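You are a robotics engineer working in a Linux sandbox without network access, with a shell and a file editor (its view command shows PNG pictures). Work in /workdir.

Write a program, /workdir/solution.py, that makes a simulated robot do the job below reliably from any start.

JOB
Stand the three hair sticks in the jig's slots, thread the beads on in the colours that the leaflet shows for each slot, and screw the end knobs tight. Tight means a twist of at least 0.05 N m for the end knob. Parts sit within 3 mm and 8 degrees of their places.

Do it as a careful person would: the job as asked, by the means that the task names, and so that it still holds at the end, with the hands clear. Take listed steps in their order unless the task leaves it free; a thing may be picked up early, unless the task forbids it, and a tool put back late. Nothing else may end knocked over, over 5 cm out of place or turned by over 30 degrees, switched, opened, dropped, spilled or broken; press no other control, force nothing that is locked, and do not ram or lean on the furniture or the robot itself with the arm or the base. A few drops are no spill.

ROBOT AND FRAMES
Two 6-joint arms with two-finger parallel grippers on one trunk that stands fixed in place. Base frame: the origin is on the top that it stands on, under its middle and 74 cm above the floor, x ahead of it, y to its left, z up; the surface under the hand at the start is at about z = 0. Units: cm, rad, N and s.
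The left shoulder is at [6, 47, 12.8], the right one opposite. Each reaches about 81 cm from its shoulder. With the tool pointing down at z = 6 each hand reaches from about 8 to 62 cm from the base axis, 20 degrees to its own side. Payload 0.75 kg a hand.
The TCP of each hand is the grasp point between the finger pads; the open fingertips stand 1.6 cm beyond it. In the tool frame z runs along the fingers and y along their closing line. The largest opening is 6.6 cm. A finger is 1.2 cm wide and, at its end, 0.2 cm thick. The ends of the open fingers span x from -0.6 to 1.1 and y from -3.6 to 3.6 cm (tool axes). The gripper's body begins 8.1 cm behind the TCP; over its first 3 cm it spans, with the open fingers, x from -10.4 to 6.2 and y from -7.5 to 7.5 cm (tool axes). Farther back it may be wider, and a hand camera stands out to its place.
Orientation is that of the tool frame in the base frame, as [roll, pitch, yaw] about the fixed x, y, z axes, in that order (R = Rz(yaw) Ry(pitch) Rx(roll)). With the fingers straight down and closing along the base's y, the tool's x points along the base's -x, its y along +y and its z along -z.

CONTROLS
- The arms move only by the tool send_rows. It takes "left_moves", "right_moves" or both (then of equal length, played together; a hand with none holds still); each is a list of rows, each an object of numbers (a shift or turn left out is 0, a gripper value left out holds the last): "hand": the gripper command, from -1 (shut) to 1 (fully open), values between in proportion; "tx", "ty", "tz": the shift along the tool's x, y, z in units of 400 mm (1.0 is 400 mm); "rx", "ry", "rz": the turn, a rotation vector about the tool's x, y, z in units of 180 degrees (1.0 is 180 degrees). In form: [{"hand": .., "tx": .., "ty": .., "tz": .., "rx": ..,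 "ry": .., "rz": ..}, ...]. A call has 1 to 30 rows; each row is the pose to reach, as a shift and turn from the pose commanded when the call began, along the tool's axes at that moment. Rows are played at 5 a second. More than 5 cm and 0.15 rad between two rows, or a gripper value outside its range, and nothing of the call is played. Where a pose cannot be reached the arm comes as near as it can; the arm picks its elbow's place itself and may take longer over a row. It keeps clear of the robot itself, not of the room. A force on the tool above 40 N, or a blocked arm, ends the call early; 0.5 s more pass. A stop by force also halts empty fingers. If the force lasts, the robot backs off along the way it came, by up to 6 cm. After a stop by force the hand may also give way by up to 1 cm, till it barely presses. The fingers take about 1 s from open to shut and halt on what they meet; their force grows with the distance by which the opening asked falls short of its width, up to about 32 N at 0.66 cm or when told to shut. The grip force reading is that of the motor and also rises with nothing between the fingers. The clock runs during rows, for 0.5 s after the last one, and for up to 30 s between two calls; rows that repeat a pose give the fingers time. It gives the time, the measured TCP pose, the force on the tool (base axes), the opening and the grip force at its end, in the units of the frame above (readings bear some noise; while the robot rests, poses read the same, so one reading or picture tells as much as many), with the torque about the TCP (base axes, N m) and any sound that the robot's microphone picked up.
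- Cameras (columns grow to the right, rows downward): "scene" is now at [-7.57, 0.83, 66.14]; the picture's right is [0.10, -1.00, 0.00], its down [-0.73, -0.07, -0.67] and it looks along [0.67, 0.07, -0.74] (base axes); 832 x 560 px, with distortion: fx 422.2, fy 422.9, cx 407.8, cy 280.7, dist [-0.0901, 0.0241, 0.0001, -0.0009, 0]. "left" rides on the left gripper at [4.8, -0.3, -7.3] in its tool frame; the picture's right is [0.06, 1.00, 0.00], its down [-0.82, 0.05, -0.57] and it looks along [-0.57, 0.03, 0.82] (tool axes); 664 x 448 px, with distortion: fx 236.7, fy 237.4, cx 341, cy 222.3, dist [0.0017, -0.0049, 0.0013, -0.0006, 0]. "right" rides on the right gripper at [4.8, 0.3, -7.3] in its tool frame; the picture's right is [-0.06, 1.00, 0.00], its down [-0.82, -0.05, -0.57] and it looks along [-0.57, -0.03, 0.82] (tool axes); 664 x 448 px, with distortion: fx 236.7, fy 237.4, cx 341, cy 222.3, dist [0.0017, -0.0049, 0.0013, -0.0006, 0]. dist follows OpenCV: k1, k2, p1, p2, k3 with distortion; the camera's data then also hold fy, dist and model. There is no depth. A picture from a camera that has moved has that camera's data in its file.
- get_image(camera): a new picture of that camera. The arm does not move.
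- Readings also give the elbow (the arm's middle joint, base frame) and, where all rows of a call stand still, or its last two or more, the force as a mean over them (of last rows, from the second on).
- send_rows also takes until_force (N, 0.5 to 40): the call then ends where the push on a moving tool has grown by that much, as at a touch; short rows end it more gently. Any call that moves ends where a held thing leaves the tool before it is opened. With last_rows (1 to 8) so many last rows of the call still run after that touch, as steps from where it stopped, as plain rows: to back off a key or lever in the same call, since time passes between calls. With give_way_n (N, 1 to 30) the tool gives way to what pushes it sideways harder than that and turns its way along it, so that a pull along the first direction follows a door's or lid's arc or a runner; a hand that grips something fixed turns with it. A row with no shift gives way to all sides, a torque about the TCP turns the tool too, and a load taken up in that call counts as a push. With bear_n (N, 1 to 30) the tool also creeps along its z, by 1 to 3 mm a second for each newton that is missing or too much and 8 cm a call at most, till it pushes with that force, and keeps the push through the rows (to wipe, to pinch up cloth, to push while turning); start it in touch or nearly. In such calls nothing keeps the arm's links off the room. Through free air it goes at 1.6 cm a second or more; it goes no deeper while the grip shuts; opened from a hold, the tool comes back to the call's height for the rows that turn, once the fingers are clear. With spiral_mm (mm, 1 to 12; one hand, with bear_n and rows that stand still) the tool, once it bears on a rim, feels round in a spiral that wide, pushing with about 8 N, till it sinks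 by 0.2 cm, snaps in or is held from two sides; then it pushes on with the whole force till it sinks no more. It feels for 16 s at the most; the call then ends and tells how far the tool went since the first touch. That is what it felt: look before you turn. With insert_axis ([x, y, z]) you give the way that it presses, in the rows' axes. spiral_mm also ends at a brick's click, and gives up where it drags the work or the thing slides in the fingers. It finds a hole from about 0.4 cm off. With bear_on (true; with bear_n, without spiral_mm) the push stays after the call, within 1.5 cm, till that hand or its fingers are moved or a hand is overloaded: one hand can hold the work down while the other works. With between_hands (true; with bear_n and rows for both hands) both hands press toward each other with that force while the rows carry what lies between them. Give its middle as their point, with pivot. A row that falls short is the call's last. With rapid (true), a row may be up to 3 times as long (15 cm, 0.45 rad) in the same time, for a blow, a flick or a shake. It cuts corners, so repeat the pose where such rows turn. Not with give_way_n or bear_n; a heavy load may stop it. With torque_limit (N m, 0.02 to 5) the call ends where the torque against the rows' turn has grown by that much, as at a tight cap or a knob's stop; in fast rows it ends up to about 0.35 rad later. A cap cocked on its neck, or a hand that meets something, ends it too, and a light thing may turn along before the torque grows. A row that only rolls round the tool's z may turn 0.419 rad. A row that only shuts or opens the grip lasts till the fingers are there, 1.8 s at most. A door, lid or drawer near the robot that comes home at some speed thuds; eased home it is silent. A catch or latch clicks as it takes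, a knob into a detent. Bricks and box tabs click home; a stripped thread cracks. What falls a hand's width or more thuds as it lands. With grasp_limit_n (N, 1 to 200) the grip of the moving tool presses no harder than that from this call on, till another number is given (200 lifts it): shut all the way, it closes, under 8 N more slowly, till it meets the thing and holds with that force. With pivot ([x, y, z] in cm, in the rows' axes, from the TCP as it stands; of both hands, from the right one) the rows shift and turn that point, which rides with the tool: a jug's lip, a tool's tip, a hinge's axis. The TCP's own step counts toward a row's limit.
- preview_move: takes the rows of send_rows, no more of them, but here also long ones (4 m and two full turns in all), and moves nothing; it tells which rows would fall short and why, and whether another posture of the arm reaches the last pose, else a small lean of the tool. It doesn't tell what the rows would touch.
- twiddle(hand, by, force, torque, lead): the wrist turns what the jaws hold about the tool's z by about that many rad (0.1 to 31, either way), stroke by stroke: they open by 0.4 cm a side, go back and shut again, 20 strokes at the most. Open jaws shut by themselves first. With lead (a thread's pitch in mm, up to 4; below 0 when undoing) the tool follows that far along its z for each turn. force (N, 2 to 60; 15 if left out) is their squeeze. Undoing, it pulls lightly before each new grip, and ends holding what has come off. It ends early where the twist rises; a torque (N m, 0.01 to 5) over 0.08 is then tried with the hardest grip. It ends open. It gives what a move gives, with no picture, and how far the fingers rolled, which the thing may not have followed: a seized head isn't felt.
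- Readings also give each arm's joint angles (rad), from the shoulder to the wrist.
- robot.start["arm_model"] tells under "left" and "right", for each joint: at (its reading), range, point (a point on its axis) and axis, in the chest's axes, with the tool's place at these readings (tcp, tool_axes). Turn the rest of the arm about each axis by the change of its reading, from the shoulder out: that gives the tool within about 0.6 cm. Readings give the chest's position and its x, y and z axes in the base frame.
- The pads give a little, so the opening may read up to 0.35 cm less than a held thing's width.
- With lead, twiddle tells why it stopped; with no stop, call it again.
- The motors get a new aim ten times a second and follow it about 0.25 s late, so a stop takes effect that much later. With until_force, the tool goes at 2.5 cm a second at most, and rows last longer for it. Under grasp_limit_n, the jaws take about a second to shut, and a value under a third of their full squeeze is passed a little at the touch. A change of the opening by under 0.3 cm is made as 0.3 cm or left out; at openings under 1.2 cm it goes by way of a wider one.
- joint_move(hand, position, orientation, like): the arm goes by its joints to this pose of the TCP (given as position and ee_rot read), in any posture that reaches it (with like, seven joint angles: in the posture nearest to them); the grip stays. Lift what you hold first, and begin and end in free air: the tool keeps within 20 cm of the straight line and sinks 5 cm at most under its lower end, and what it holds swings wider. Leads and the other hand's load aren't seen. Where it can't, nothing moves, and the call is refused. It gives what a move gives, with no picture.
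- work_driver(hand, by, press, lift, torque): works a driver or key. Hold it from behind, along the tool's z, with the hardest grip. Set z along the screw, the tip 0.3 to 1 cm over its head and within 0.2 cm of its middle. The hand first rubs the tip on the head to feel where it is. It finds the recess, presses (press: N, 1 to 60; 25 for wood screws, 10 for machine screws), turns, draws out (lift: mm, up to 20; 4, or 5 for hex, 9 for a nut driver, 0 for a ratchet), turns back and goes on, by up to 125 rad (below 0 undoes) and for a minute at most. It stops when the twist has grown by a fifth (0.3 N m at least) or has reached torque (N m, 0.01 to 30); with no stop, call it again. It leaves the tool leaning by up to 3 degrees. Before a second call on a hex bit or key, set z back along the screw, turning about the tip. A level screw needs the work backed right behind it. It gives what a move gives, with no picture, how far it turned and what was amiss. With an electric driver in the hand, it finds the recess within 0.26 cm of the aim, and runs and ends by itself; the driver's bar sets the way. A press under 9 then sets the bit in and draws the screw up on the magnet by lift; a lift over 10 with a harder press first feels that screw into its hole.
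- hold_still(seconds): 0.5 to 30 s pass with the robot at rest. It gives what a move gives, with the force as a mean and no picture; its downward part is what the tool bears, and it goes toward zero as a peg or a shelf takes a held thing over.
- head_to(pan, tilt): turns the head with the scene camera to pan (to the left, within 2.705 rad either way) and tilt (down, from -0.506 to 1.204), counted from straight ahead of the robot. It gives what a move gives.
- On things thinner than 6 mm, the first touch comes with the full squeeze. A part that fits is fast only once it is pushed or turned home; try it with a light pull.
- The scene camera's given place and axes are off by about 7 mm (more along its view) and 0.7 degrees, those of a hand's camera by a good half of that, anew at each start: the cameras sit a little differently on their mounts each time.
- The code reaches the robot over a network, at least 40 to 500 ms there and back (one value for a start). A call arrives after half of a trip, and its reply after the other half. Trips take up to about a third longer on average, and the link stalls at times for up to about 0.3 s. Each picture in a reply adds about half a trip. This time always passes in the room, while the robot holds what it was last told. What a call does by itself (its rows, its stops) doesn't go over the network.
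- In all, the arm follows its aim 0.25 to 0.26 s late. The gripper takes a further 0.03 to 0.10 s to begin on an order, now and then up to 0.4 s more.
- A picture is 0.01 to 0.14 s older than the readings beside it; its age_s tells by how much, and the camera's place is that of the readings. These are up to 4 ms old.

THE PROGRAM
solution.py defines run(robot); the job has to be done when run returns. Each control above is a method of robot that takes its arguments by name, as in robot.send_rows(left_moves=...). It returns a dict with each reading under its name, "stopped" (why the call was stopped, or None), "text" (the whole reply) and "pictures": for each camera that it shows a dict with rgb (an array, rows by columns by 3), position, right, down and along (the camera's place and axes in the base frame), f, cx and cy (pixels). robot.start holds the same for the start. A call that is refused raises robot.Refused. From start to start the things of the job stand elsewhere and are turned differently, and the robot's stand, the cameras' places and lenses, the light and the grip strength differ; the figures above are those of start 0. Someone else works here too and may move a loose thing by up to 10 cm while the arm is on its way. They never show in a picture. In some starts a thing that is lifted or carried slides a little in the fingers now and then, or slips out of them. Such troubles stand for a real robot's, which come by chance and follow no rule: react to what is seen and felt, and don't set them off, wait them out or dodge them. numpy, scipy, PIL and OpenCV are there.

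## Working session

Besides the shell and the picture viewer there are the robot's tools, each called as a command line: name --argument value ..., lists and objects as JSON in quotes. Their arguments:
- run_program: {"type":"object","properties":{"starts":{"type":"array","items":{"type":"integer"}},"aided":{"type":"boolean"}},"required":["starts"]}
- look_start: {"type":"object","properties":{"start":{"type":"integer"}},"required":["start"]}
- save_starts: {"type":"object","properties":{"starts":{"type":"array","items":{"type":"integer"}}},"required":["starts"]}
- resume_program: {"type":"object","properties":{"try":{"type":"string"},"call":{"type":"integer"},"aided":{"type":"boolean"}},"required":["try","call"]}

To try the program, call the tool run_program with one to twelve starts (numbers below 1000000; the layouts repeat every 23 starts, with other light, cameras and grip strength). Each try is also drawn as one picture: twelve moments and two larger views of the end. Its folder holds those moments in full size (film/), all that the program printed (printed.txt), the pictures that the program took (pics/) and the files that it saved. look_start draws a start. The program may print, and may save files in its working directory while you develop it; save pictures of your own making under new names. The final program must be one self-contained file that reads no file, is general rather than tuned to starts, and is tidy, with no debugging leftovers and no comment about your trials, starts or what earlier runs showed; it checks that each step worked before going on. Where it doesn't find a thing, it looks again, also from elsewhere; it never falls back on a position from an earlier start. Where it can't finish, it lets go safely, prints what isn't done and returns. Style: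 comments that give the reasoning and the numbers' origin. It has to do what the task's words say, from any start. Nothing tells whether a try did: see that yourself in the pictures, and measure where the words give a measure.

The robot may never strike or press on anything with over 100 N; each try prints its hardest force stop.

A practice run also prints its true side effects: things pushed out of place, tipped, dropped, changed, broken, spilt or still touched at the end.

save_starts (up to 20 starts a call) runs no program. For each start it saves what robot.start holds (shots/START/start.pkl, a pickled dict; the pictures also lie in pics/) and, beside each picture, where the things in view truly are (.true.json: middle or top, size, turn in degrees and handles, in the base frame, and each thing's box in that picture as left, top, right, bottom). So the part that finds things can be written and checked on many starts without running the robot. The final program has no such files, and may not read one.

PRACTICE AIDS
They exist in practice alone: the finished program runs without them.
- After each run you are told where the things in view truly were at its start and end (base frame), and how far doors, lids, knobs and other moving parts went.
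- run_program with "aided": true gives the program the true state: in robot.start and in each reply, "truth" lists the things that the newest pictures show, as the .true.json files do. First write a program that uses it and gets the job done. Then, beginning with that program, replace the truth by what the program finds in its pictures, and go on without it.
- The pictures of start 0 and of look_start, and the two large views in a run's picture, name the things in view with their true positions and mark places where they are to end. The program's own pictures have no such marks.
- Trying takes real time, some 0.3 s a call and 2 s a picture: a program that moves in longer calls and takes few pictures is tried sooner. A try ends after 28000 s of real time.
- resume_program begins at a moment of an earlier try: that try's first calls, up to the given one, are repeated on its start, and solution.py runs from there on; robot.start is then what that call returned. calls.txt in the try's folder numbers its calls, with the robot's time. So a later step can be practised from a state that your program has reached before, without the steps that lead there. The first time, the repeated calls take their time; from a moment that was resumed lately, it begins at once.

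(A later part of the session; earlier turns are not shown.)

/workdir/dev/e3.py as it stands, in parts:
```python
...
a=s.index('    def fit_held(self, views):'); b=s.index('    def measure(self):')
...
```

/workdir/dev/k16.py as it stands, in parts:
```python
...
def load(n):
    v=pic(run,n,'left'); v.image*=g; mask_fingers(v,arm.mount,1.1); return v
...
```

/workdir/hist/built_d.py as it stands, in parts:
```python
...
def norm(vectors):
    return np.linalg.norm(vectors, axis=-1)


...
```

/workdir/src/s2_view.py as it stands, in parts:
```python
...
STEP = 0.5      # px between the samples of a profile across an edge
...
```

View /workdir/v/a.png

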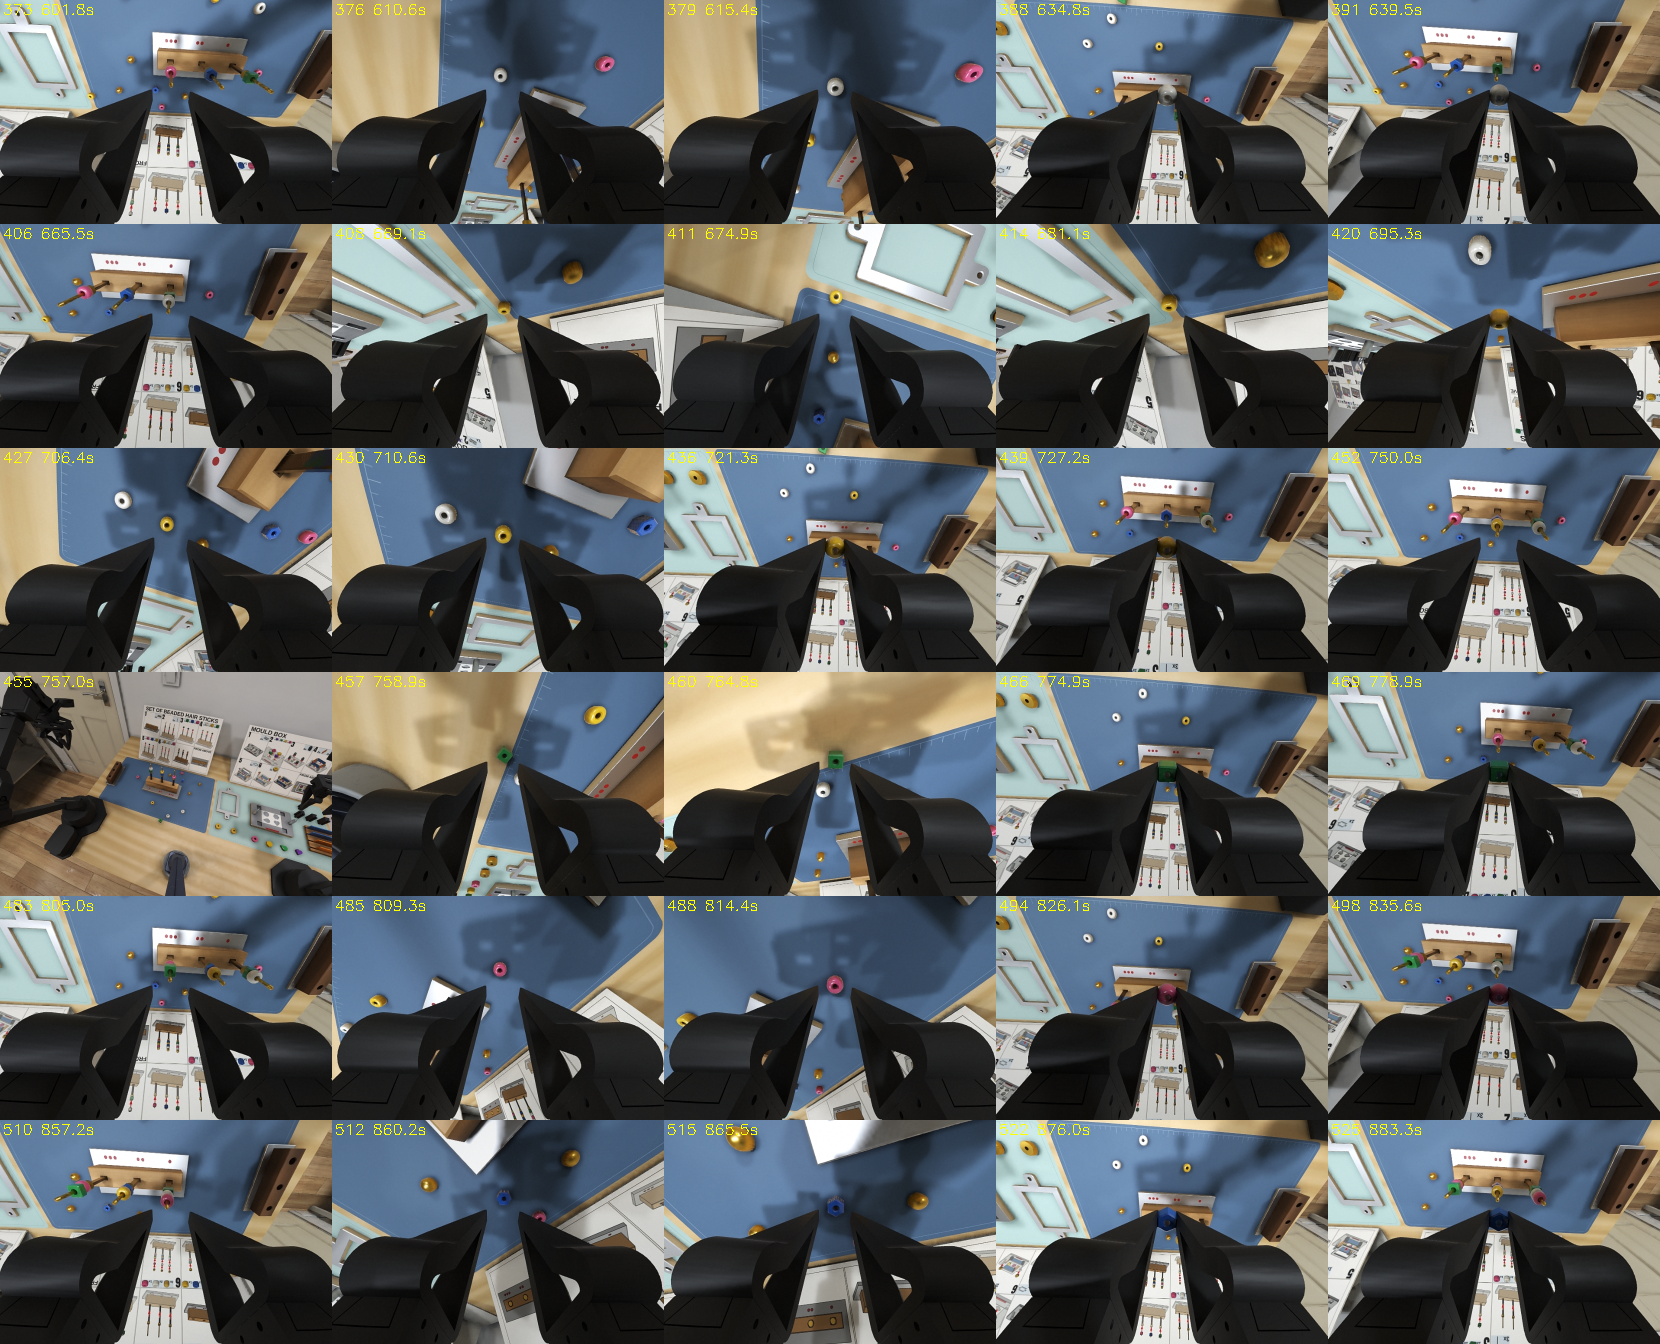

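```bash
cd /workdir && cat > dev/cs2.py <<'EOF'
# contact sheet of crops: run, t0, t1, step, box
import sys,os,cv2,numpy as np
run,t0,t1,step=sys.argv[1],float(sys.argv[2]),float(sys.argv[3]),int(sys.argv[4]); x0,y0,x1,y1=map(int,sys.argv[5].split(',')) if len(sys.argv)>5 else (130,40,530,260)
ims=[]
for l in open(f'/workdir/runs/{run}/calls.txt'):
    w=l.split()
    if len(w)<4 or not t0<=float(w[1])<=t1: continue
    f=f'/workdir/runs/{run}/pics/{int(w[0]):03d}_left.png'
    if os.path.exists(f):
        im=cv2.imread(f)[y0:y1,x0:x1].copy(); cv2.putText(im,f'{w[0]} {w[1]}s',(2,14),0,.5,(0,255,255),1); ims.append(im)
print(len(ims)); ims=ims[::step][:24]; cols=4
while len(ims)%cols: ims.append(np.zeros_like(ims[0]))
cv2.imwrite('/workdir/v/a.png',np.vstack([np.hstack(ims[k:k+cols]) for k in range(0,len(ims),cols)]))
EOF
python dev/cs2.py 057_start154 900 2040 4
```

```text
76
```

View /workdir/v/a.png

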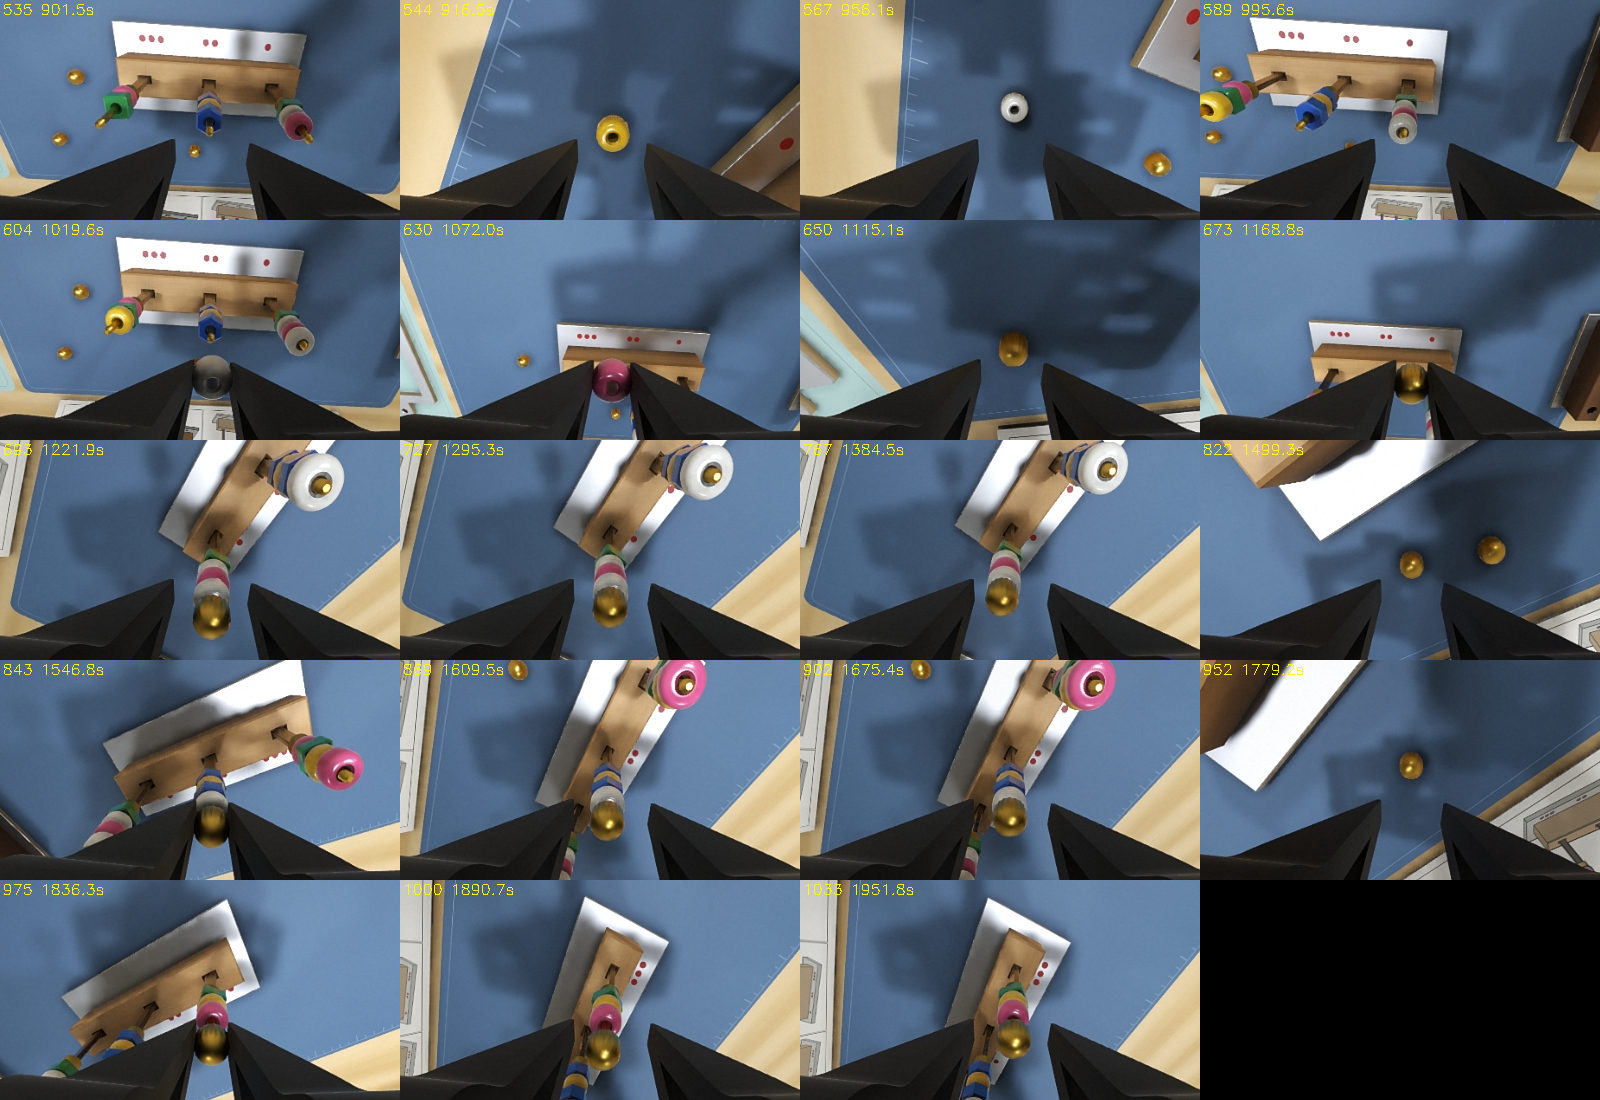

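```bash
cd /workdir && python dev/cs2.py 057_start154 1740 1870 1 130,20,530,280; awk '$2>1790 && $2<1860' runs/057_start154/calls.txt
```

```text
7
956 1790.8 s send_rows
957 1792.4 s send_rows
958 1796.3 s send_rows
959 1796.6 s get_image
960 1798.5 s send_rows
961 1800.0 s send_rows
962 1801.7 s send_rows
963 1802.9 s send_rows
964 1808.2 s send_rows
965 1811.5 s send_rows
966 1813.0 s send_rows
967 1816.9 s send_rows
968 1817.3 s get_image
969 1819.0 s send_rows
970 1820.7 s send_rows
971 1822.0 s send_rows
972 1827.7 s send_rows
973 1830.9 s send_rows
974 1832.5 s send_rows
975 1836.3 s send_rows
976 1836.7 s get_image
977 1838.4 s send_rows
978 1839.9 s send_rows
979 1841.6 s send_rows
980 1842.9 s send_rows
981 1844.9 s send_rows
982 1846.6 s send_rows
983 1853.1 s send_rows
984 1854.8 s send_rows
985 1857.2 s send_rows
986 1858.9 s send_rows
```

View /workdir/v/a.png

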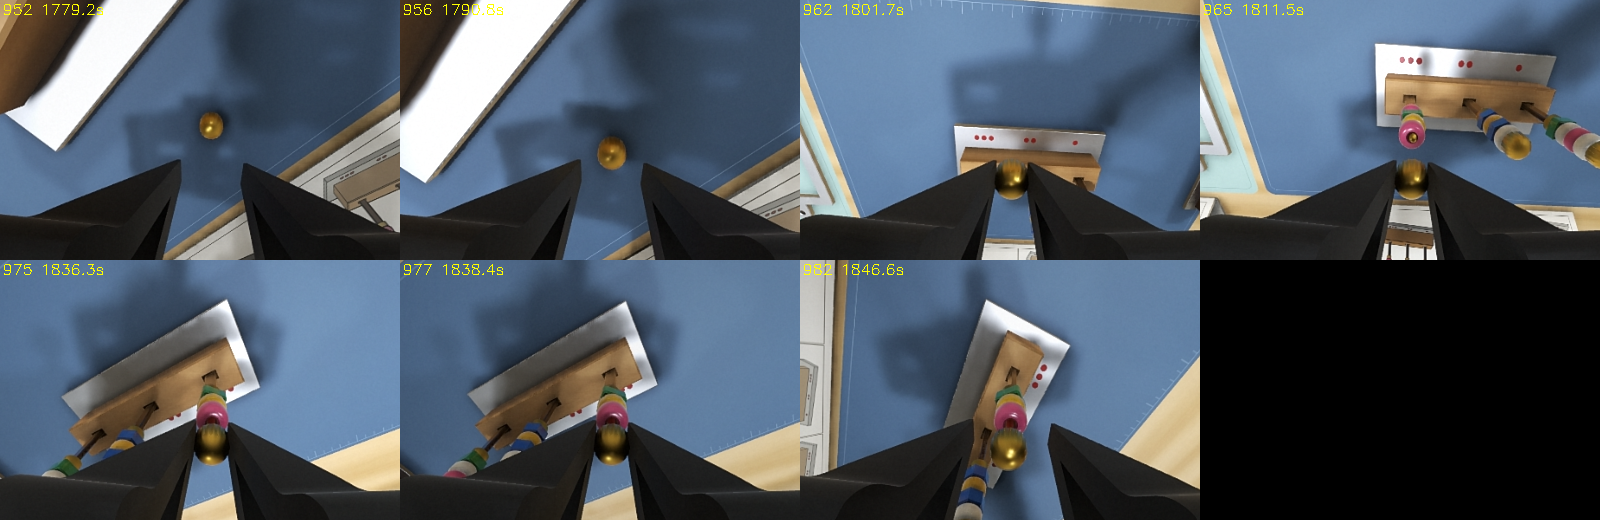

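```bash
cd /workdir && python - <<'EOF'
import cv2,numpy as np,json,glob,os
ns=[int(os.path.basename(f).split('_')[0]) for f in sorted(glob.glob('runs/057_start154/pics/*_left.png'))]
ns=sorted(n for n in ns if 830<n<990); print(ns)
ims=[]
for n,box in ((843,(380,70,520,210)),(965,(270,80,410,220)),(975,(270,90,410,230)),(977,(270,90,410,230))):
    im=cv2.imread(f'runs/057_start154/pics/{n:03d}_left.png')[box[1]:box[3],box[0]:box[2]]
    ims.append(cv2.resize(im,None,fx=3,fy=3,interpolation=cv2.INTER_CUBIC))
    print(n,{k:v for k,v in json.load(open(f'runs/057_start154/pics/{n:03d}_left.json')).items() if k in('position','age_s','time_s')})
cv2.imwrite('v/a.png',np.hstack(ims))
EOF
cat runs/057_start154/pics/975_left.json; ls runs/057_start154/film | head -30
```

```text
[831, 834, 843, 845, 850, 860, 869, 878, 886, 894, 902, 914, 930, 935, 952, 956, 962, 965, 975, 977, 982]
843 {'position': [37.41, 15.08, 25.33], 'age_s': 0.019}
965 {'position': [28.6, 11.27, 30.0], 'age_s': 0.02}
975 {'position': [37.25, 9.13, 25.43], 'age_s': 0.024}
977 {'position': [37.28, 9.1, 26.71], 'age_s': 0.048}
{"position": [37.25, 9.13, 25.43], "right": [-0.497, -0.8675, -0.0205], "down": [-0.7168, 0.3971, 0.5731], "along": [-0.489, 0.2996, -0.8192], "f": 236.7, "cx": 341.0, "cy": 222.3, "fy": 237.4, "dist": [0.0017, -0.0049, 0.0013, -0.0006, 0], "model": "radial", "age_s": 0.024}00_0s.png
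01_98s.png
02_191s.png
03_279s.png
04_368s.png
05_509s.png
06_683s.png
07_843s.png
08_1157s.png
09_1584s.png
10_1758s.png
11_2037s.png
```

View /workdir/v/a.png

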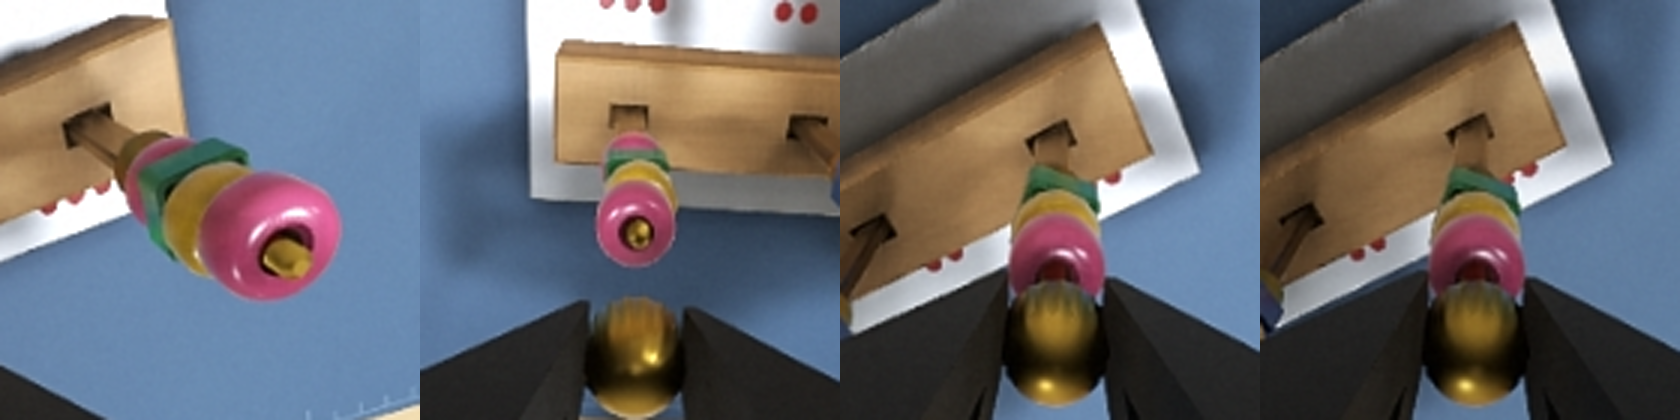

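```bash
cd /workdir && python - <<'EOF'
import glob,os
L=[l.split() for l in open('runs/057_start154/calls.txt')]
g=[int(w[0]) for w in L if len(w)>3 and w[3]=='get_image']
ns=sorted({int(os.path.basename(f).split('_')[0]) for f in glob.glob('runs/057_start154/pics/*.png')})[1:]
print(len(g),len(ns)); print(list(zip(g,ns))[-30:])
EOF
awk '$1>=895 && $1<=940' runs/057_start154/calls.txt; tail -3 runs/057_start154/calls.txt
```

```text
222 222
[(880, 935), (897, 952), (900, 956), (906, 962), (909, 965), (919, 975), (921, 977), (926, 982), (935, 991), (943, 1000), (951, 1008), (959, 1016), (968, 1025), (976, 1033), (992, 1050), (995, 1053), (1005, 1063), (1008, 1066), (1011, 1069), (1022, 1080), (1030, 1088), (1039, 1098), (1042, 1101), (1045, 1104), (1048, 1107), (1051, 1110), (1054, 1113), (1057, 1116), (1060, 1119), (1063, 1122)]
895 1659.7 s joint_move
896 1666.2 s send_rows
897 1666.6 s get_image
898 1669.4 s send_rows
899 1671.1 s send_rows
900 1671.4 s get_image
901 1673.5 s send_rows
902 1675.4 s send_rows
903 1677.4 s send_rows
904 1679.1 s send_rows
905 1683.1 s send_rows
906 1683.5 s get_image
907 1685.7 s send_rows
908 1687.2 s send_rows
909 1687.6 s get_image
910 1690.1 s send_rows
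911 1692.0 s send_rows
912 1693.5 s send_rows
913 1695.0 s send_rows
914 1696.5 s send_rows
915 1697.8 s send_rows
916 1699.9 s send_rows
917 1704.0 s send_rows
918 1705.3 s send_rows
919 1705.7 s get_image
920 1707.7 s send_rows
921 1708.1 s get_image
922 1710.4 s send_rows
923 1711.9 s send_rows
924 1713.2 s send_rows
925 1717.1 s send_rows
926 1717.5 s get_image
927 1719.4 s send_rows
928 1720.8 s send_rows
929 1722.5 s send_rows
930 1723.8 s send_rows
931 1729.1 s send_rows
932 1732.4 s send_rows
933 1733.9 s send_rows
934 1737.8 s send_rows
935 1738.2 s get_image
936 1739.9 s send_rows
937 1741.6 s send_rows
938 1742.8 s send_rows
939 1749.3 s send_rows
940 1752.6 s send_rows
1063 2030.8 s get_image
1064 2032.5 s send_rows
1065 2037.1 s send_rows
```

```bash
cd /workdir && cat > solution.py <<'EOF'
def run(robot):
    print(robot.start["text"][:900] if "text" in robot.start else robot.start.keys())
    robot.get_image(camera="left")
    robot.get_image(camera="scene")
EOF
```

```text
(no output)
```

resume_program --try "runs/057_start154" --call 916

```text
start 154: the program ran to its end; ended at 1701 s after 2 calls; force stops 0; side effects: hs knob0 is still touched; picture: runs/058_start154/film.png
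truly, at the start (base frame, cm): hair stick middle [28.0, 44.2, 8.6], turned -61.0 degrees; green bead middle [26.1, 14.4, 0.6], turned 19.0 degrees; white bead middle [18.8, 9.2, 0.6], turned -143.0 degrees; pink bead middle [46.1, 9.7, 0.6], turned -93.0 degrees; white bead middle [24.0, 26.8, 0.6], turned -69.0 degrees; hair stick middle [32.5, 44.9, 8.6], turned -126.0 degrees; blue bead middle [41.0, 8.0, 0.6], turned 165.0 degrees; yellow bead middle [43.8, -8.8, 0.6], turned 42.0 degrees; blue bead middle [18.2, 34.8, 0.6], turned 179.0 degrees; white bead middle [23.3, 3.3, 0.6], turned 168.0 degrees; hair stick middle [37.4, 45.3, 8.6], turned -16.0 degrees; pink bead middle [45.3, 21.0, 0.6], turned 130.0 degrees; green bead middle [18.3, 16.3, 0.6], turned 165.0 degrees; yellow bead middle [23.0, 18.5, 0.6], turned 35.0 degrees; pink bead middle [35.4, 32.0, 0.6], turned -91.0 degrees; end knob middle [42.5, 15.7, 0.7], turned -63.0 degrees
truly, at the end (base frame, cm): hair stick middle [33.1, 11.2, 8.9], turned -89.0 degrees; green bead middle [33.2, 22.8, 12.0], turned -180.0 degrees; white bead middle [33.0, 17.3, 15.6], turned -74.0 degrees; pink bead middle [33.2, 11.2, 15.6], turned 143.0 degrees; white bead middle [33.2, 22.8, 13.2], turned 10.0 degrees; hair stick middle [33.0, 17.1, 9.0], turned -90.0 degrees; blue bead middle [33.0, 17.3, 14.4], turned 176.0 degrees; yellow bead middle [33.0, 17.2, 13.2], turned 122.0 degrees; blue bead middle [33.0, 17.2, 12.0], turned -179.0 degrees; white bead middle [33.2, 22.7, 15.6], turned -117.0 degrees; hair stick middle [33.1, 22.8, 9.0], turned -90.0 degrees; pink bead middle [32.7, 10.7, 12.0], turned -174.0 degrees; green bead middle [33.1, 11.2, 13.2], turned -38.0 degrees; yellow bead middle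 [33.2, 11.2, 14.4], turned -119.0 degrees; pink bead middle [33.2, 22.7, 14.4], turned -40.0 degrees; end knob middle [33.1, 11.2, 17.3], turned -18.0 degrees
time_s: 1699.9
left_position: [33.51, 11.61, 18.55]
left_ee_rot: [3.128, 0.016, 3.084]
left_force: [1.1, -1.9, 8.6]
left_ft_torque: [0.11, 0.01, 0.0]
left_gripper_width: 1.32
left_grasp_force: 14.1
left_joint angles: [0.92, 0.311, 0.0, 1.295, -0.021, 1.536, 0.862]
left_elbow: [15.0, 35.21, 39.49]
right_position: [23.67, -35.08, 28.08]
right_ee_rot: [3.129, 0.0, -3.138]
right_force: [1.1, 0.6, -0.1]
right_ft_torque: [0.01, 0.0, -0.02]
right_gripper_width: 6.6
right_grasp_force: 0.0
right_joint angles: [0.583, -0.469, 0.0, 1.845, 0.01, 1.759, 0.583]
right_elbow: [-0.91, -51.59, 42.29]
left joints allow a turn about the tool's z of: [3.84, -2.094]
chest position: [0.02, -0.0, 12.8]
chest axes: [[1.0, 0.0, 0.0001], [0.0, 1.0, 0.0], [-0.0001, 0.0, 1.0]]
head pan, tilt: [0.332, 0.949]
```

resume_program --try "runs/057_start154" --call 915

```text
start 154: the program ran to its end; ended at 1699 s after 2 calls; force stops 0; side effects: hs knob0 is still touched; picture: runs/059_start154/film.png
truly, at the start (base frame, cm): hair stick middle [28.0, 44.2, 8.6], turned -61.0 degrees; green bead middle [26.1, 14.4, 0.6], turned 19.0 degrees; white bead middle [18.8, 9.2, 0.6], turned -143.0 degrees; pink bead middle [46.1, 9.7, 0.6], turned -93.0 degrees; white bead middle [24.0, 26.8, 0.6], turned -69.0 degrees; hair stick middle [32.5, 44.9, 8.6], turned -126.0 degrees; blue bead middle [41.0, 8.0, 0.6], turned 165.0 degrees; yellow bead middle [43.8, -8.8, 0.6], turned 42.0 degrees; blue bead middle [18.2, 34.8, 0.6], turned 179.0 degrees; white bead middle [23.3, 3.3, 0.6], turned 168.0 degrees; hair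 stick middle [37.4, 45.3, 8.6], turned -16.0 degrees; pink bead middle [45.3, 21.0, 0.6], turned 130.0 degrees; green bead middle [18.3, 16.3, 0.6], turned 165.0 degrees; yellow bead middle [23.0, 18.5, 0.6], turned 35.0 degrees; pink bead middle [35.4, 32.0, 0.6], turned -91.0 degrees; end knob middle [42.5, 15.7, 0.7], turned -63.0 degrees
truly, at the end (base frame, cm): hair stick middle [33.0, 11.2, 9.0], turned -90.0 degrees; green bead middle [33.2, 22.8, 12.0], turned -180.0 degrees; white bead middle [33.0, 17.3, 15.6], turned -74.0 degrees; pink bead middle [33.0, 11.1, 15.6], turned -3.0 degrees; white bead middle [33.2, 22.8, 13.2], turned 10.0 degrees; hair stick middle [33.0, 17.1, 9.0], turned -90.0 degrees; blue bead middle [33.0, 17.3, 14.4], turned 176.0 degrees; yellow bead middle [33.0, 17.2, 13.2], turned 122.0 degrees; blue bead middle [33.0, 17.2, 12.0], turned -179.0 degrees; white bead middle [33.2, 22.7, 15.6], turned -117.0 degrees; hair stick middle [33.1, 22.8, 9.0], turned -90.0 degrees; pink bead middle [32.9, 11.1, 12.0], turned -169.0 degrees; green bead middle [33.0, 11.2, 13.2], turned -178.0 degrees; yellow bead middle [33.0, 11.2, 14.4], turned 97.0 degrees; pink bead middle [33.2, 22.7, 14.4], turned -40.0 degrees; end knob middle [33.0, 11.4, 17.7], turned -18.0 degrees
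time_s: 1697.8
left_position: [33.39, 11.85, 19.07]
left_ee_rot: [3.119, 0.011, 3.084]
left_force: [-0.4, 0.1, 1.5]
left_mean force: [0.43, -0.61, 1.57]
left_ft_torque: [0.04, -0.03, 0.03]
left_gripper_width: 1.3
left_grasp_force: 13.3
left_joint angles: [0.918, 0.309, 0.0, 1.281, -0.023, 1.564, 0.86]
left_elbow: [15.01, 35.21, 39.58]
right_position: [23.66, -35.1, 28.1]
right_ee_rot: [3.129, 0.0, -3.138]
right_force: [0.4, 0.0, -0.6]
right_mean force: [-0.1, -0.1, 0.23]
right_ft_torque: [-0.02, 0.0, -0.03]
right_gripper_width: 6.6
right_grasp_force: 0.1
right_joint angles: [0.583, -0.469, 0.0, 1.845, 0.01, 1.759, 0.583]
right_elbow: [-0.89, -51.6, 42.28]
left joints allow a turn about the tool's z of: [3.84, -2.094]
chest position: [0.02, -0.0, 12.8]
chest axes: [[1.0, 0.0, 0.0], [0.0, 1.0, 0.0], [0.0, 0.0, 1.0]]
head pan, tilt: [0.332, 0.949]
```

```bash
cd /workdir && ls runs/058_start154/pics runs/059_start154/pics && python - <<'EOF'
import cv2,numpy as np,glob
ims=[]
for r in ('059','058'):
    f=sorted(glob.glob(f'runs/{r}_start154/pics/*_left.png'))[-1]
    ims.append(cv2.resize(cv2.imread(f)[70:230,260:420],None,fx=4,fy=4,interpolation=cv2.INTER_CUBIC))
cv2.imwrite('v/a.png',np.hstack(ims))
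EOF
```

```text
runs/058_start154/pics:
984_left.json
984_left.png
985_scene.json
985_scene.png

runs/059_start154/pics:
983_left.json
983_left.png
984_scene.json
984_scene.png
```

View /workdir/v/a.png

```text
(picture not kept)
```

```bash
cd /workdir && cp hist/built_d.py solution.py && ls runs/*/log.pkl | wc -l && cat > dev/k20.py <<'EOF'
import pickle,glob,numpy as np
np.set_printoptions(precision=2,suppress=True,linewidth=170)
for f in sorted(glob.glob('runs/0[3-5]*/log.pkl')):
    try: start,log=pickle.load(open(f,'rb'))
    except Exception: continue
    for i,(n,k,r,j) in enumerate(log[:-3]):
        if n=='send_rows' and k.get('grasp_limit_n')==200 and log[i+2][1].get('torque_limit')==0.05:
            m=i-1
            while log[m][0]=='send_rows': m-=1
            P=np.array([log[a][2]['left_position'] for a in range(m+1,i+2)])
            print(f[5:-8],i,'tries',i-m-2,'lateral vs pressed:',np.linalg.norm((P[:-1]-P[-1])[:,:2],axis=1),'dz',(P[-2]-P[-1])[2].round(2),'F',log[i+1][2]['left_force'])
EOF
python dev/k20.py | tail -70
```

```text
94
032_start24 614 tries 2 lateral vs pressed: [0.14 0.13 0.09 0.07] dz 0.84 F [1.6, -0.5, 12.0]
032_start24 711 tries 1 lateral vs pressed: [0.04 0.09 0.1 ] dz 0.35 F [2.8, -2.8, 4.3]
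032_start24 800 tries 1 lateral vs pressed: [0.2  0.08 0.1 ] dz 0.54 F [2.0, -1.2, 10.0]
032_start27 582 tries 2 lateral vs pressed: [0.18 0.06 0.07 0.11] dz 0.7 F [-0.2, -0.2, 10.9]
032_start27 672 tries 1 lateral vs pressed: [0.07 0.06 0.02] dz 0.37 F [3.7, -2.8, 4.2]
032_start27 782 tries 2 lateral vs pressed: [0.11 0.27 0.17 0.17] dz 0.78 F [0.8, -2.4, 12.9]
032_start30 563 tries 2 lateral vs pressed: [0.07 0.06 0.17 0.16] dz 0.69 F [1.6, 0.1, 8.1]
032_start30 652 tries 1 lateral vs pressed: [0.17 0.09 0.09] dz 0.79 F [-2.5, 2.5, 6.2]
032_start30 759 tries 2 lateral vs pressed: [0.09 0.09 0.06 0.05] dz 0.81 F [0.6, -1.2, 9.3]
033_start23 107 tries 1 lateral vs pressed: [0.14 0.09 0.07] dz 0.51 F [4.6, -3.4, 3.1]
033_start23 218 tries 3 lateral vs pressed: [0.11 0.14 0.15 0.15 0.16] dz 0.6 F [2.2, -2.1, 10.6]
033_start23 322 tries 1 lateral vs pressed: [0.13 0.17 0.19] dz 0.59 F [1.6, -0.8, 9.4]
034_start25 676 tries 1 lateral vs pressed: [0.16 0.07 0.08] dz 0.63 F [-3.1, 1.6, 6.8]
034_start25 782 tries 1 lateral vs pressed: [0.32 0.15 0.16] dz 0.53 F [2.8, -2.3, 8.1]
034_start25 896 tries 4 lateral vs pressed: [0.04 0.03 0.12 0.03 0.04 0.03] dz 0.37 F [3.8, -3.6, 3.5]
034_start26 618 tries 3 lateral vs pressed: [0.16 0.09 0.07 0.11 0.15] dz 0.44 F [4.6, -3.2, 2.8]
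034_start26 729 tries 3 lateral vs pressed: [0.09 0.17 0.06 0.07 0.08] dz 0.6 F [1.0, 0.0, 10.3]
034_start26 818 tries 1 lateral vs pressed: [0.04 0.09 0.1 ] dz 0.59 F [-0.9, 0.2, 6.8]
034_start28 595 tries 1 lateral vs pressed: [0.2  0.36 0.3 ] dz 0.59 F [1.3, -0.7, 15.9]
034_start28 704 tries 1 lateral vs pressed: [0.16 0.06 0.06] dz 0.44 F [3.1, -2.6, 7.9]
034_start28 793 tries 1 lateral vs pressed: [0.15 0.12 0.11] dz 0.6 F [3.8, -3.6, 5.4]
034_start29 585 tries 4 lateral vs pressed: [0.09 0.13 0.12 0.26 0.1  0.09] dz 0.6 F [-0.1, 0.0, 10.0]
034_start29 677 tries 3 lateral vs pressed: [0.13 0.08 0.19 0.06 0.09] dz 0.6 F [0.9, -0.6, 11.9]
034_start29 785 tries 4 lateral vs pressed: [0.16 0.03 0.04 0.05 0.05 0.06] dz 0.95 F [3.1, -3.7, 4.8]
034_start31 582 tries 1 lateral vs pressed: [0.1 0.1 0.1] dz 0.53 F [1.4, -2.0, 8.0]
034_start31 730 tries 3 lateral vs pressed: [0.14 0.07 0.18 0.12 0.12] dz 0.79 F [1.0, -2.7, 9.5]
034_start31 837 tries 1 lateral vs pressed: [0.17 0.04 0.02] dz 0.69 F [2.6, -4.0, 3.8]
034_start32 662 tries 3 lateral vs pressed: [0.09 0.04 0.21 0.03 0.04] dz 0.66 F [0.5, -0.6, 6.8]
034_start32 777 tries 3 lateral vs pressed: [0.17 0.27 0.04 0.09 0.11] dz 0.49 F [1.9, -2.0, 12.9]
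034_start32 865 tries 1 lateral vs pressed: [0.05 0.05 0.05] dz 0.36 F [5.4, -5.5, 5.3]
034_start32 884 tries 4 lateral vs pressed: [0.19 0.29 0.17 0.18 0.26 0.25] dz 0.59 F [4.9, -5.0, 1.4]
041_start19 684 tries 4 lateral vs pressed: [0.1  0.1  0.17 0.05 0.09 0.13] dz 0.63 F [0.1, 0.8, 9.4]
041_start19 774 tries 1 lateral vs pressed: [0.06 0.06 0.07] dz 0.47 F [0.9, -1.3, 9.4]
041_start19 885 tries 3 lateral vs pressed: [0.09 0.12 0.07 0.09 0.08] dz 0.5 F [1.6, -1.3, 8.6]
041_start42 614 tries 2 lateral vs pressed: [0.17 0.16 0.22 0.25] dz 0.59 F [1.1, -1.5, 11.8]
041_start42 711 tries 3 lateral vs pressed: [0.16 0.05 0.07 0.14 0.14] dz 0.56 F [1.0, -2.4, 12.7]
041_start42 818 tries 2 lateral vs pressed: [0.22 0.15 0.18 0.16] dz 0.83 F [3.5, -3.8, 3.9]
041_start47 708 tries 1 lateral vs pressed: [0.14 0.11 0.08] dz 0.49 F [1.4, -0.8, 9.4]
041_start47 800 tries 1 lateral vs pressed: [0.07 0.09 0.13] dz 0.64 F [0.7, -0.6, 7.1]
041_start47 893 tries 4 lateral vs pressed: [0.1  0.08 0.1  0.1  0.05 0.07] dz 0.81 F [-0.2, 0.5, 6.9]
047_start119 558 tries 1 lateral vs pressed: [0.17 0.17 0.19] dz 0.68 F [0.6, -1.0, 12.6]
047_start119 665 tries 1 lateral vs pressed: [0.11 0.05 0.08] dz 0.67 F [2.0, 0.0, 9.1]
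047_start119 771 tries 2 lateral vs pressed: [0.04 0.09 0.09 0.08] dz 0.65 F [1.8, -3.7, 9.4]
047_start124 636 tries 1 lateral vs pressed: [0.13 0.2  0.22] dz 0.66 F [3.9, -1.9, 10.8]
047_start124 743 tries 1 lateral vs pressed: [0.1  0.12 0.13] dz 0.62 F [2.9, -2.0, 10.5]
047_start124 859 tries 1 lateral vs pressed: [0.16 0.03 0.02] dz 0.63 F [4.6, -5.3, 3.4]
052_start136 580 tries 4 lateral vs pressed: [0.11 0.22 0.09 0.19 0.04 0.06] dz 0.63 F [3.5, -2.1, 5.6]
052_start136 691 tries 2 lateral vs pressed: [0.16 0.24 0.15 0.13] dz 0.56 F [1.3, -1.4, 11.0]
052_start136 805 tries 1 lateral vs pressed: [0.16 0.16 0.22] dz 0.48 F [0.5, -1.7, 8.4]
```

```bash
cd /workdir && cat > dev/j1.py <<'EOF'
import numpy as np
SIDE=(0,0); STEP=0.1; N=11
def run(robot):
    def show(tag,r):
        t=robot.get_image(camera="left")["truth"]
        t=sorted([x for x in t if abs(x['centre'][1]-11.2)<2 and abs(x['centre'][0]-33)<2 and x['centre'][2]>5],key=lambda x:x['centre'][2])
        print(tag,r['left_position'],r['left_force'],' | '.join('%s %.0f/%.1f'%(np.round(np.subtract(x['centre'],[33,11.2,0]),2).tolist(),x['yaw'],x['tilt']) for x in t))
    show('start',robot.start)
    if any(SIDE):
        show('side',robot.send_rows(left_moves=[dict(tx=SIDE[0]/40,ty=SIDE[1]/40)]*3))
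    for k in range(N):
        show(k,robot.send_rows(left_moves=[dict(tz=STEP/40)]*2))
EOF
cp dev/j1.py solution.py
```

```text
(no output)
```

resume_program --try "runs/057_start154" --call 915 --aided true

```text
start 154: the program ran to its end; ended at 1719 s after 23 calls; force stops 0; side effects: hs knob0 is still touched; picture: runs/060_start154/film.png
truly, at the start (base frame, cm): hair stick middle [28.0, 44.2, 8.6], turned -61.0 degrees; green bead middle [26.1, 14.4, 0.6], turned 19.0 degrees; white bead middle [18.8, 9.2, 0.6], turned -143.0 degrees; pink bead middle [46.1, 9.7, 0.6], turned -93.0 degrees; white bead middle [24.0, 26.8, 0.6], turned -69.0 degrees; hair stick middle [32.5, 44.9, 8.6], turned -126.0 degrees; blue bead middle [41.0, 8.0, 0.6], turned 165.0 degrees; yellow bead middle [43.8, -8.8, 0.6], turned 42.0 degrees; blue bead middle [18.2, 34.8, 0.6], turned 179.0 degrees; white bead middle [23.3, 3.3, 0.6], turned 168.0 degrees; hair stick middle [37.4, 45.3, 8.6], turned -16.0 degrees; pink bead middle [45.3, 21.0, 0.6], turned 130.0 degrees; green bead middle [18.3, 16.3, 0.6], turned 165.0 degrees; yellow bead middle [23.0, 18.5, 0.6], turned 35.0 degrees; pink bead middle [35.4, 32.0, 0.6], turned -91.0 degrees; end knob middle [42.5, 15.7, 0.7], turned -63.0 degrees
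truly, at the end (base frame, cm): hair stick middle [33.0, 11.1, 8.9], turned -90.0 degrees; green bead middle [33.2, 22.8, 12.0], turned -180.0 degrees; white bead middle [33.0, 17.3, 15.6], turned -74.0 degrees; pink bead middle [33.1, 10.9, 15.6], turned -3.0 degrees; white bead middle [33.2, 22.8, 13.2], turned 10.0 degrees; hair stick middle [33.0, 17.1, 9.0], turned -90.0 degrees; blue bead middle [33.0, 17.3, 14.4], turned 176.0 degrees; yellow bead middle [33.0, 17.2, 13.2], turned 122.0 degrees; blue bead middle [33.0, 17.2, 12.0], turned -179.0 degrees; white bead middle [33.2, 22.7, 15.6], turned -117.0 degrees; hair stick middle [33.1, 22.8, 9.0], turned -90.0 degrees; pink bead middle [33.0, 11.0, 12.0], turned -169.0 degrees; green bead middle [33.1, 11.0, 13.2], turned -177.0 degrees; yellow bead middle [33.1, 11.0, 14.4], turned 98.0 degrees; pink bead middle [33.2, 22.7, 14.4], turned -40.0 degrees; end knob middle [33.0, 11.4, 17.4], turned -15.0 degrees
start [33.39, 11.85, 19.07] [-0.4, 0.1, 1.5] [0.0, 0.1, 9.0] -90/0.0 | [-0.1, 0.1, 12.0] -169/0.0 | [0.0, 0.1, 13.2] -178/0.0 | [0.0, 0.2, 14.4] 97/0.0 | [0.0, 0.0, 15.6] -3/0.0 | [0.0, 0.2, 17.7] -18/2.0
0 [33.34, 11.9, 18.88] [0.5, -0.4, 1.5] [0.0, 0.0, 9.0] -90/0.0 | [-0.1, -0.1, 12.0] -169/0.0 | [0.0, 0.0, 13.2] -178/0.0 | [0.0, 0.0, 14.4] 97/0.0 | [0.0, -0.1, 15.6] -3/0.0 | [0.0, 0.3, 17.6] -18/1.0
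1 [33.33, 11.91, 18.75] [2.6, -2.4, 5.0] [0.0, 0.0, 9.0] -90/0.0 | [-0.1, -0.1, 12.0] -169/0.0 | [0.0, 0.0, 13.2] -178/0.0 | [0.0, 0.0, 14.4] 97/0.0 | [0.0, -0.1, 15.6] -3/0.0 | [-0.1, 0.3, 17.4] -18/1.0
2 [33.34, 11.87, 18.74] [1.2, -1.7, 5.5] [0.0, -0.1, 9.0] -90/1.0 | [-0.1, -0.1, 12.0] -169/0.0 | [0.0, -0.1, 13.2] -178/0.0 | [0.0, 0.0, 14.4] 97/0.0 | [0.1, -0.2, 15.6] -3/1.0 | [0.0, 0.3, 17.4] -18/1.0
3 [33.39, 11.83, 18.74] [2.4, -3.0, 8.0] [0.0, -0.1, 8.9] -90/1.0 | [0.0, -0.1, 12.0] -169/1.0 | [0.0, -0.1, 13.2] -178/1.0 | [0.0, -0.1, 14.4] 97/1.0 | [0.1, -0.2, 15.6] -3/1.0 | [0.0, 0.2, 17.4] -18/2.0
4 [33.37, 11.84, 18.59] [3.9, -3.4, 9.2] [0.0, -0.1, 8.9] -90/1.0 | [0.0, -0.1, 12.0] -169/1.0 | [0.0, -0.1, 13.2] -177/1.0 | [0.0, -0.1, 14.4] 97/1.0 | [0.1, -0.2, 15.6] -3/1.0 | [0.0, 0.2, 17.4] -16/2.0
5 [33.35, 11.85, 18.59] [0.5, -1.2, 7.2] [0.0, -0.1, 8.9] -90/1.0 | [-0.1, -0.1, 12.0] -169/1.0 | [0.0, -0.1, 13.2] -177/1.0 | [0.0, -0.1, 14.4] 98/1.0 | [0.1, -0.2, 15.6] -3/1.0 | [0.0, 0.2, 17.4] -16/2.0
6 [33.36, 11.82, 18.54] [3.3, -3.2, 8.9] [0.0, -0.1, 8.9] -90/1.0 | [0.0, -0.2, 12.0] -169/1.0 | [0.0, -0.2, 13.2] -177/1.0 | [0.0, -0.1, 14.4] 98/1.0 | [0.1, -0.3, 15.6] -3/1.0 | [0.0, 0.2, 17.4] -16/2.0
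7 [33.39, 11.8, 18.45] [2.2, -3.2, 8.2] [0.0, -0.1, 8.9] -90/1.0 | [0.0, -0.2, 12.0] -169/1.0 | [0.0, -0.2, 13.2] -177/1.0 | [0.0, -0.1, 14.4] 98/1.0 | [0.1, -0.3, 15.6] -3/1.0 | [0.0, 0.2, 17.4] -15/2.0
8 [33.38, 11.8, 18.44] [-0.1, -0.5, 6.1] [0.0, -0.1, 8.9] -90/1.0 | [0.0, -0.2, 12.0] -169/1.0 | [0.0, -0.2, 13.2] -177/1.0 | [0.0, -0.1, 14.4] 98/1.0 | [0.1, -0.3, 15.6] -3/1.0 | [0.0, 0.2, 17.4] -15/2.0
9 [33.39, 11.78, 18.43] [1.3, -1.9, 6.7] [0.0, -0.1, 8.9] -90/1.0 | [0.0, -0.2, 12.0] -169/1.0 | [0.1, -0.2, 13.2] -177/1.0 | [0.0, -0.1, 14.4] 98/1.0 | [0.1, -0.3, 15.6] -3/1.0 | [0.0, 0.2, 17.4] -15/2.0
10 [33.39, 11.78, 18.25] [3.0, -2.0, 9.0] [0.0, -0.1, 8.9] -90/1.0 | [0.0, -0.2, 12.0] -169/1.0 | [0.1, -0.2, 13.2] -177/1.0 | [0.1, -0.2, 14.4] 98/1.0 | [0.1, -0.3, 15.6] -3/1.0 | [0.0, 0.2, 17.4] -15/3.0
```

```bash
cd /workdir && sed 's/^SIDE=.*/SIDE=(0,-0.45); STEP=0.12; N=6/' dev/j1.py > solution.py
```

```text
(no output)
```

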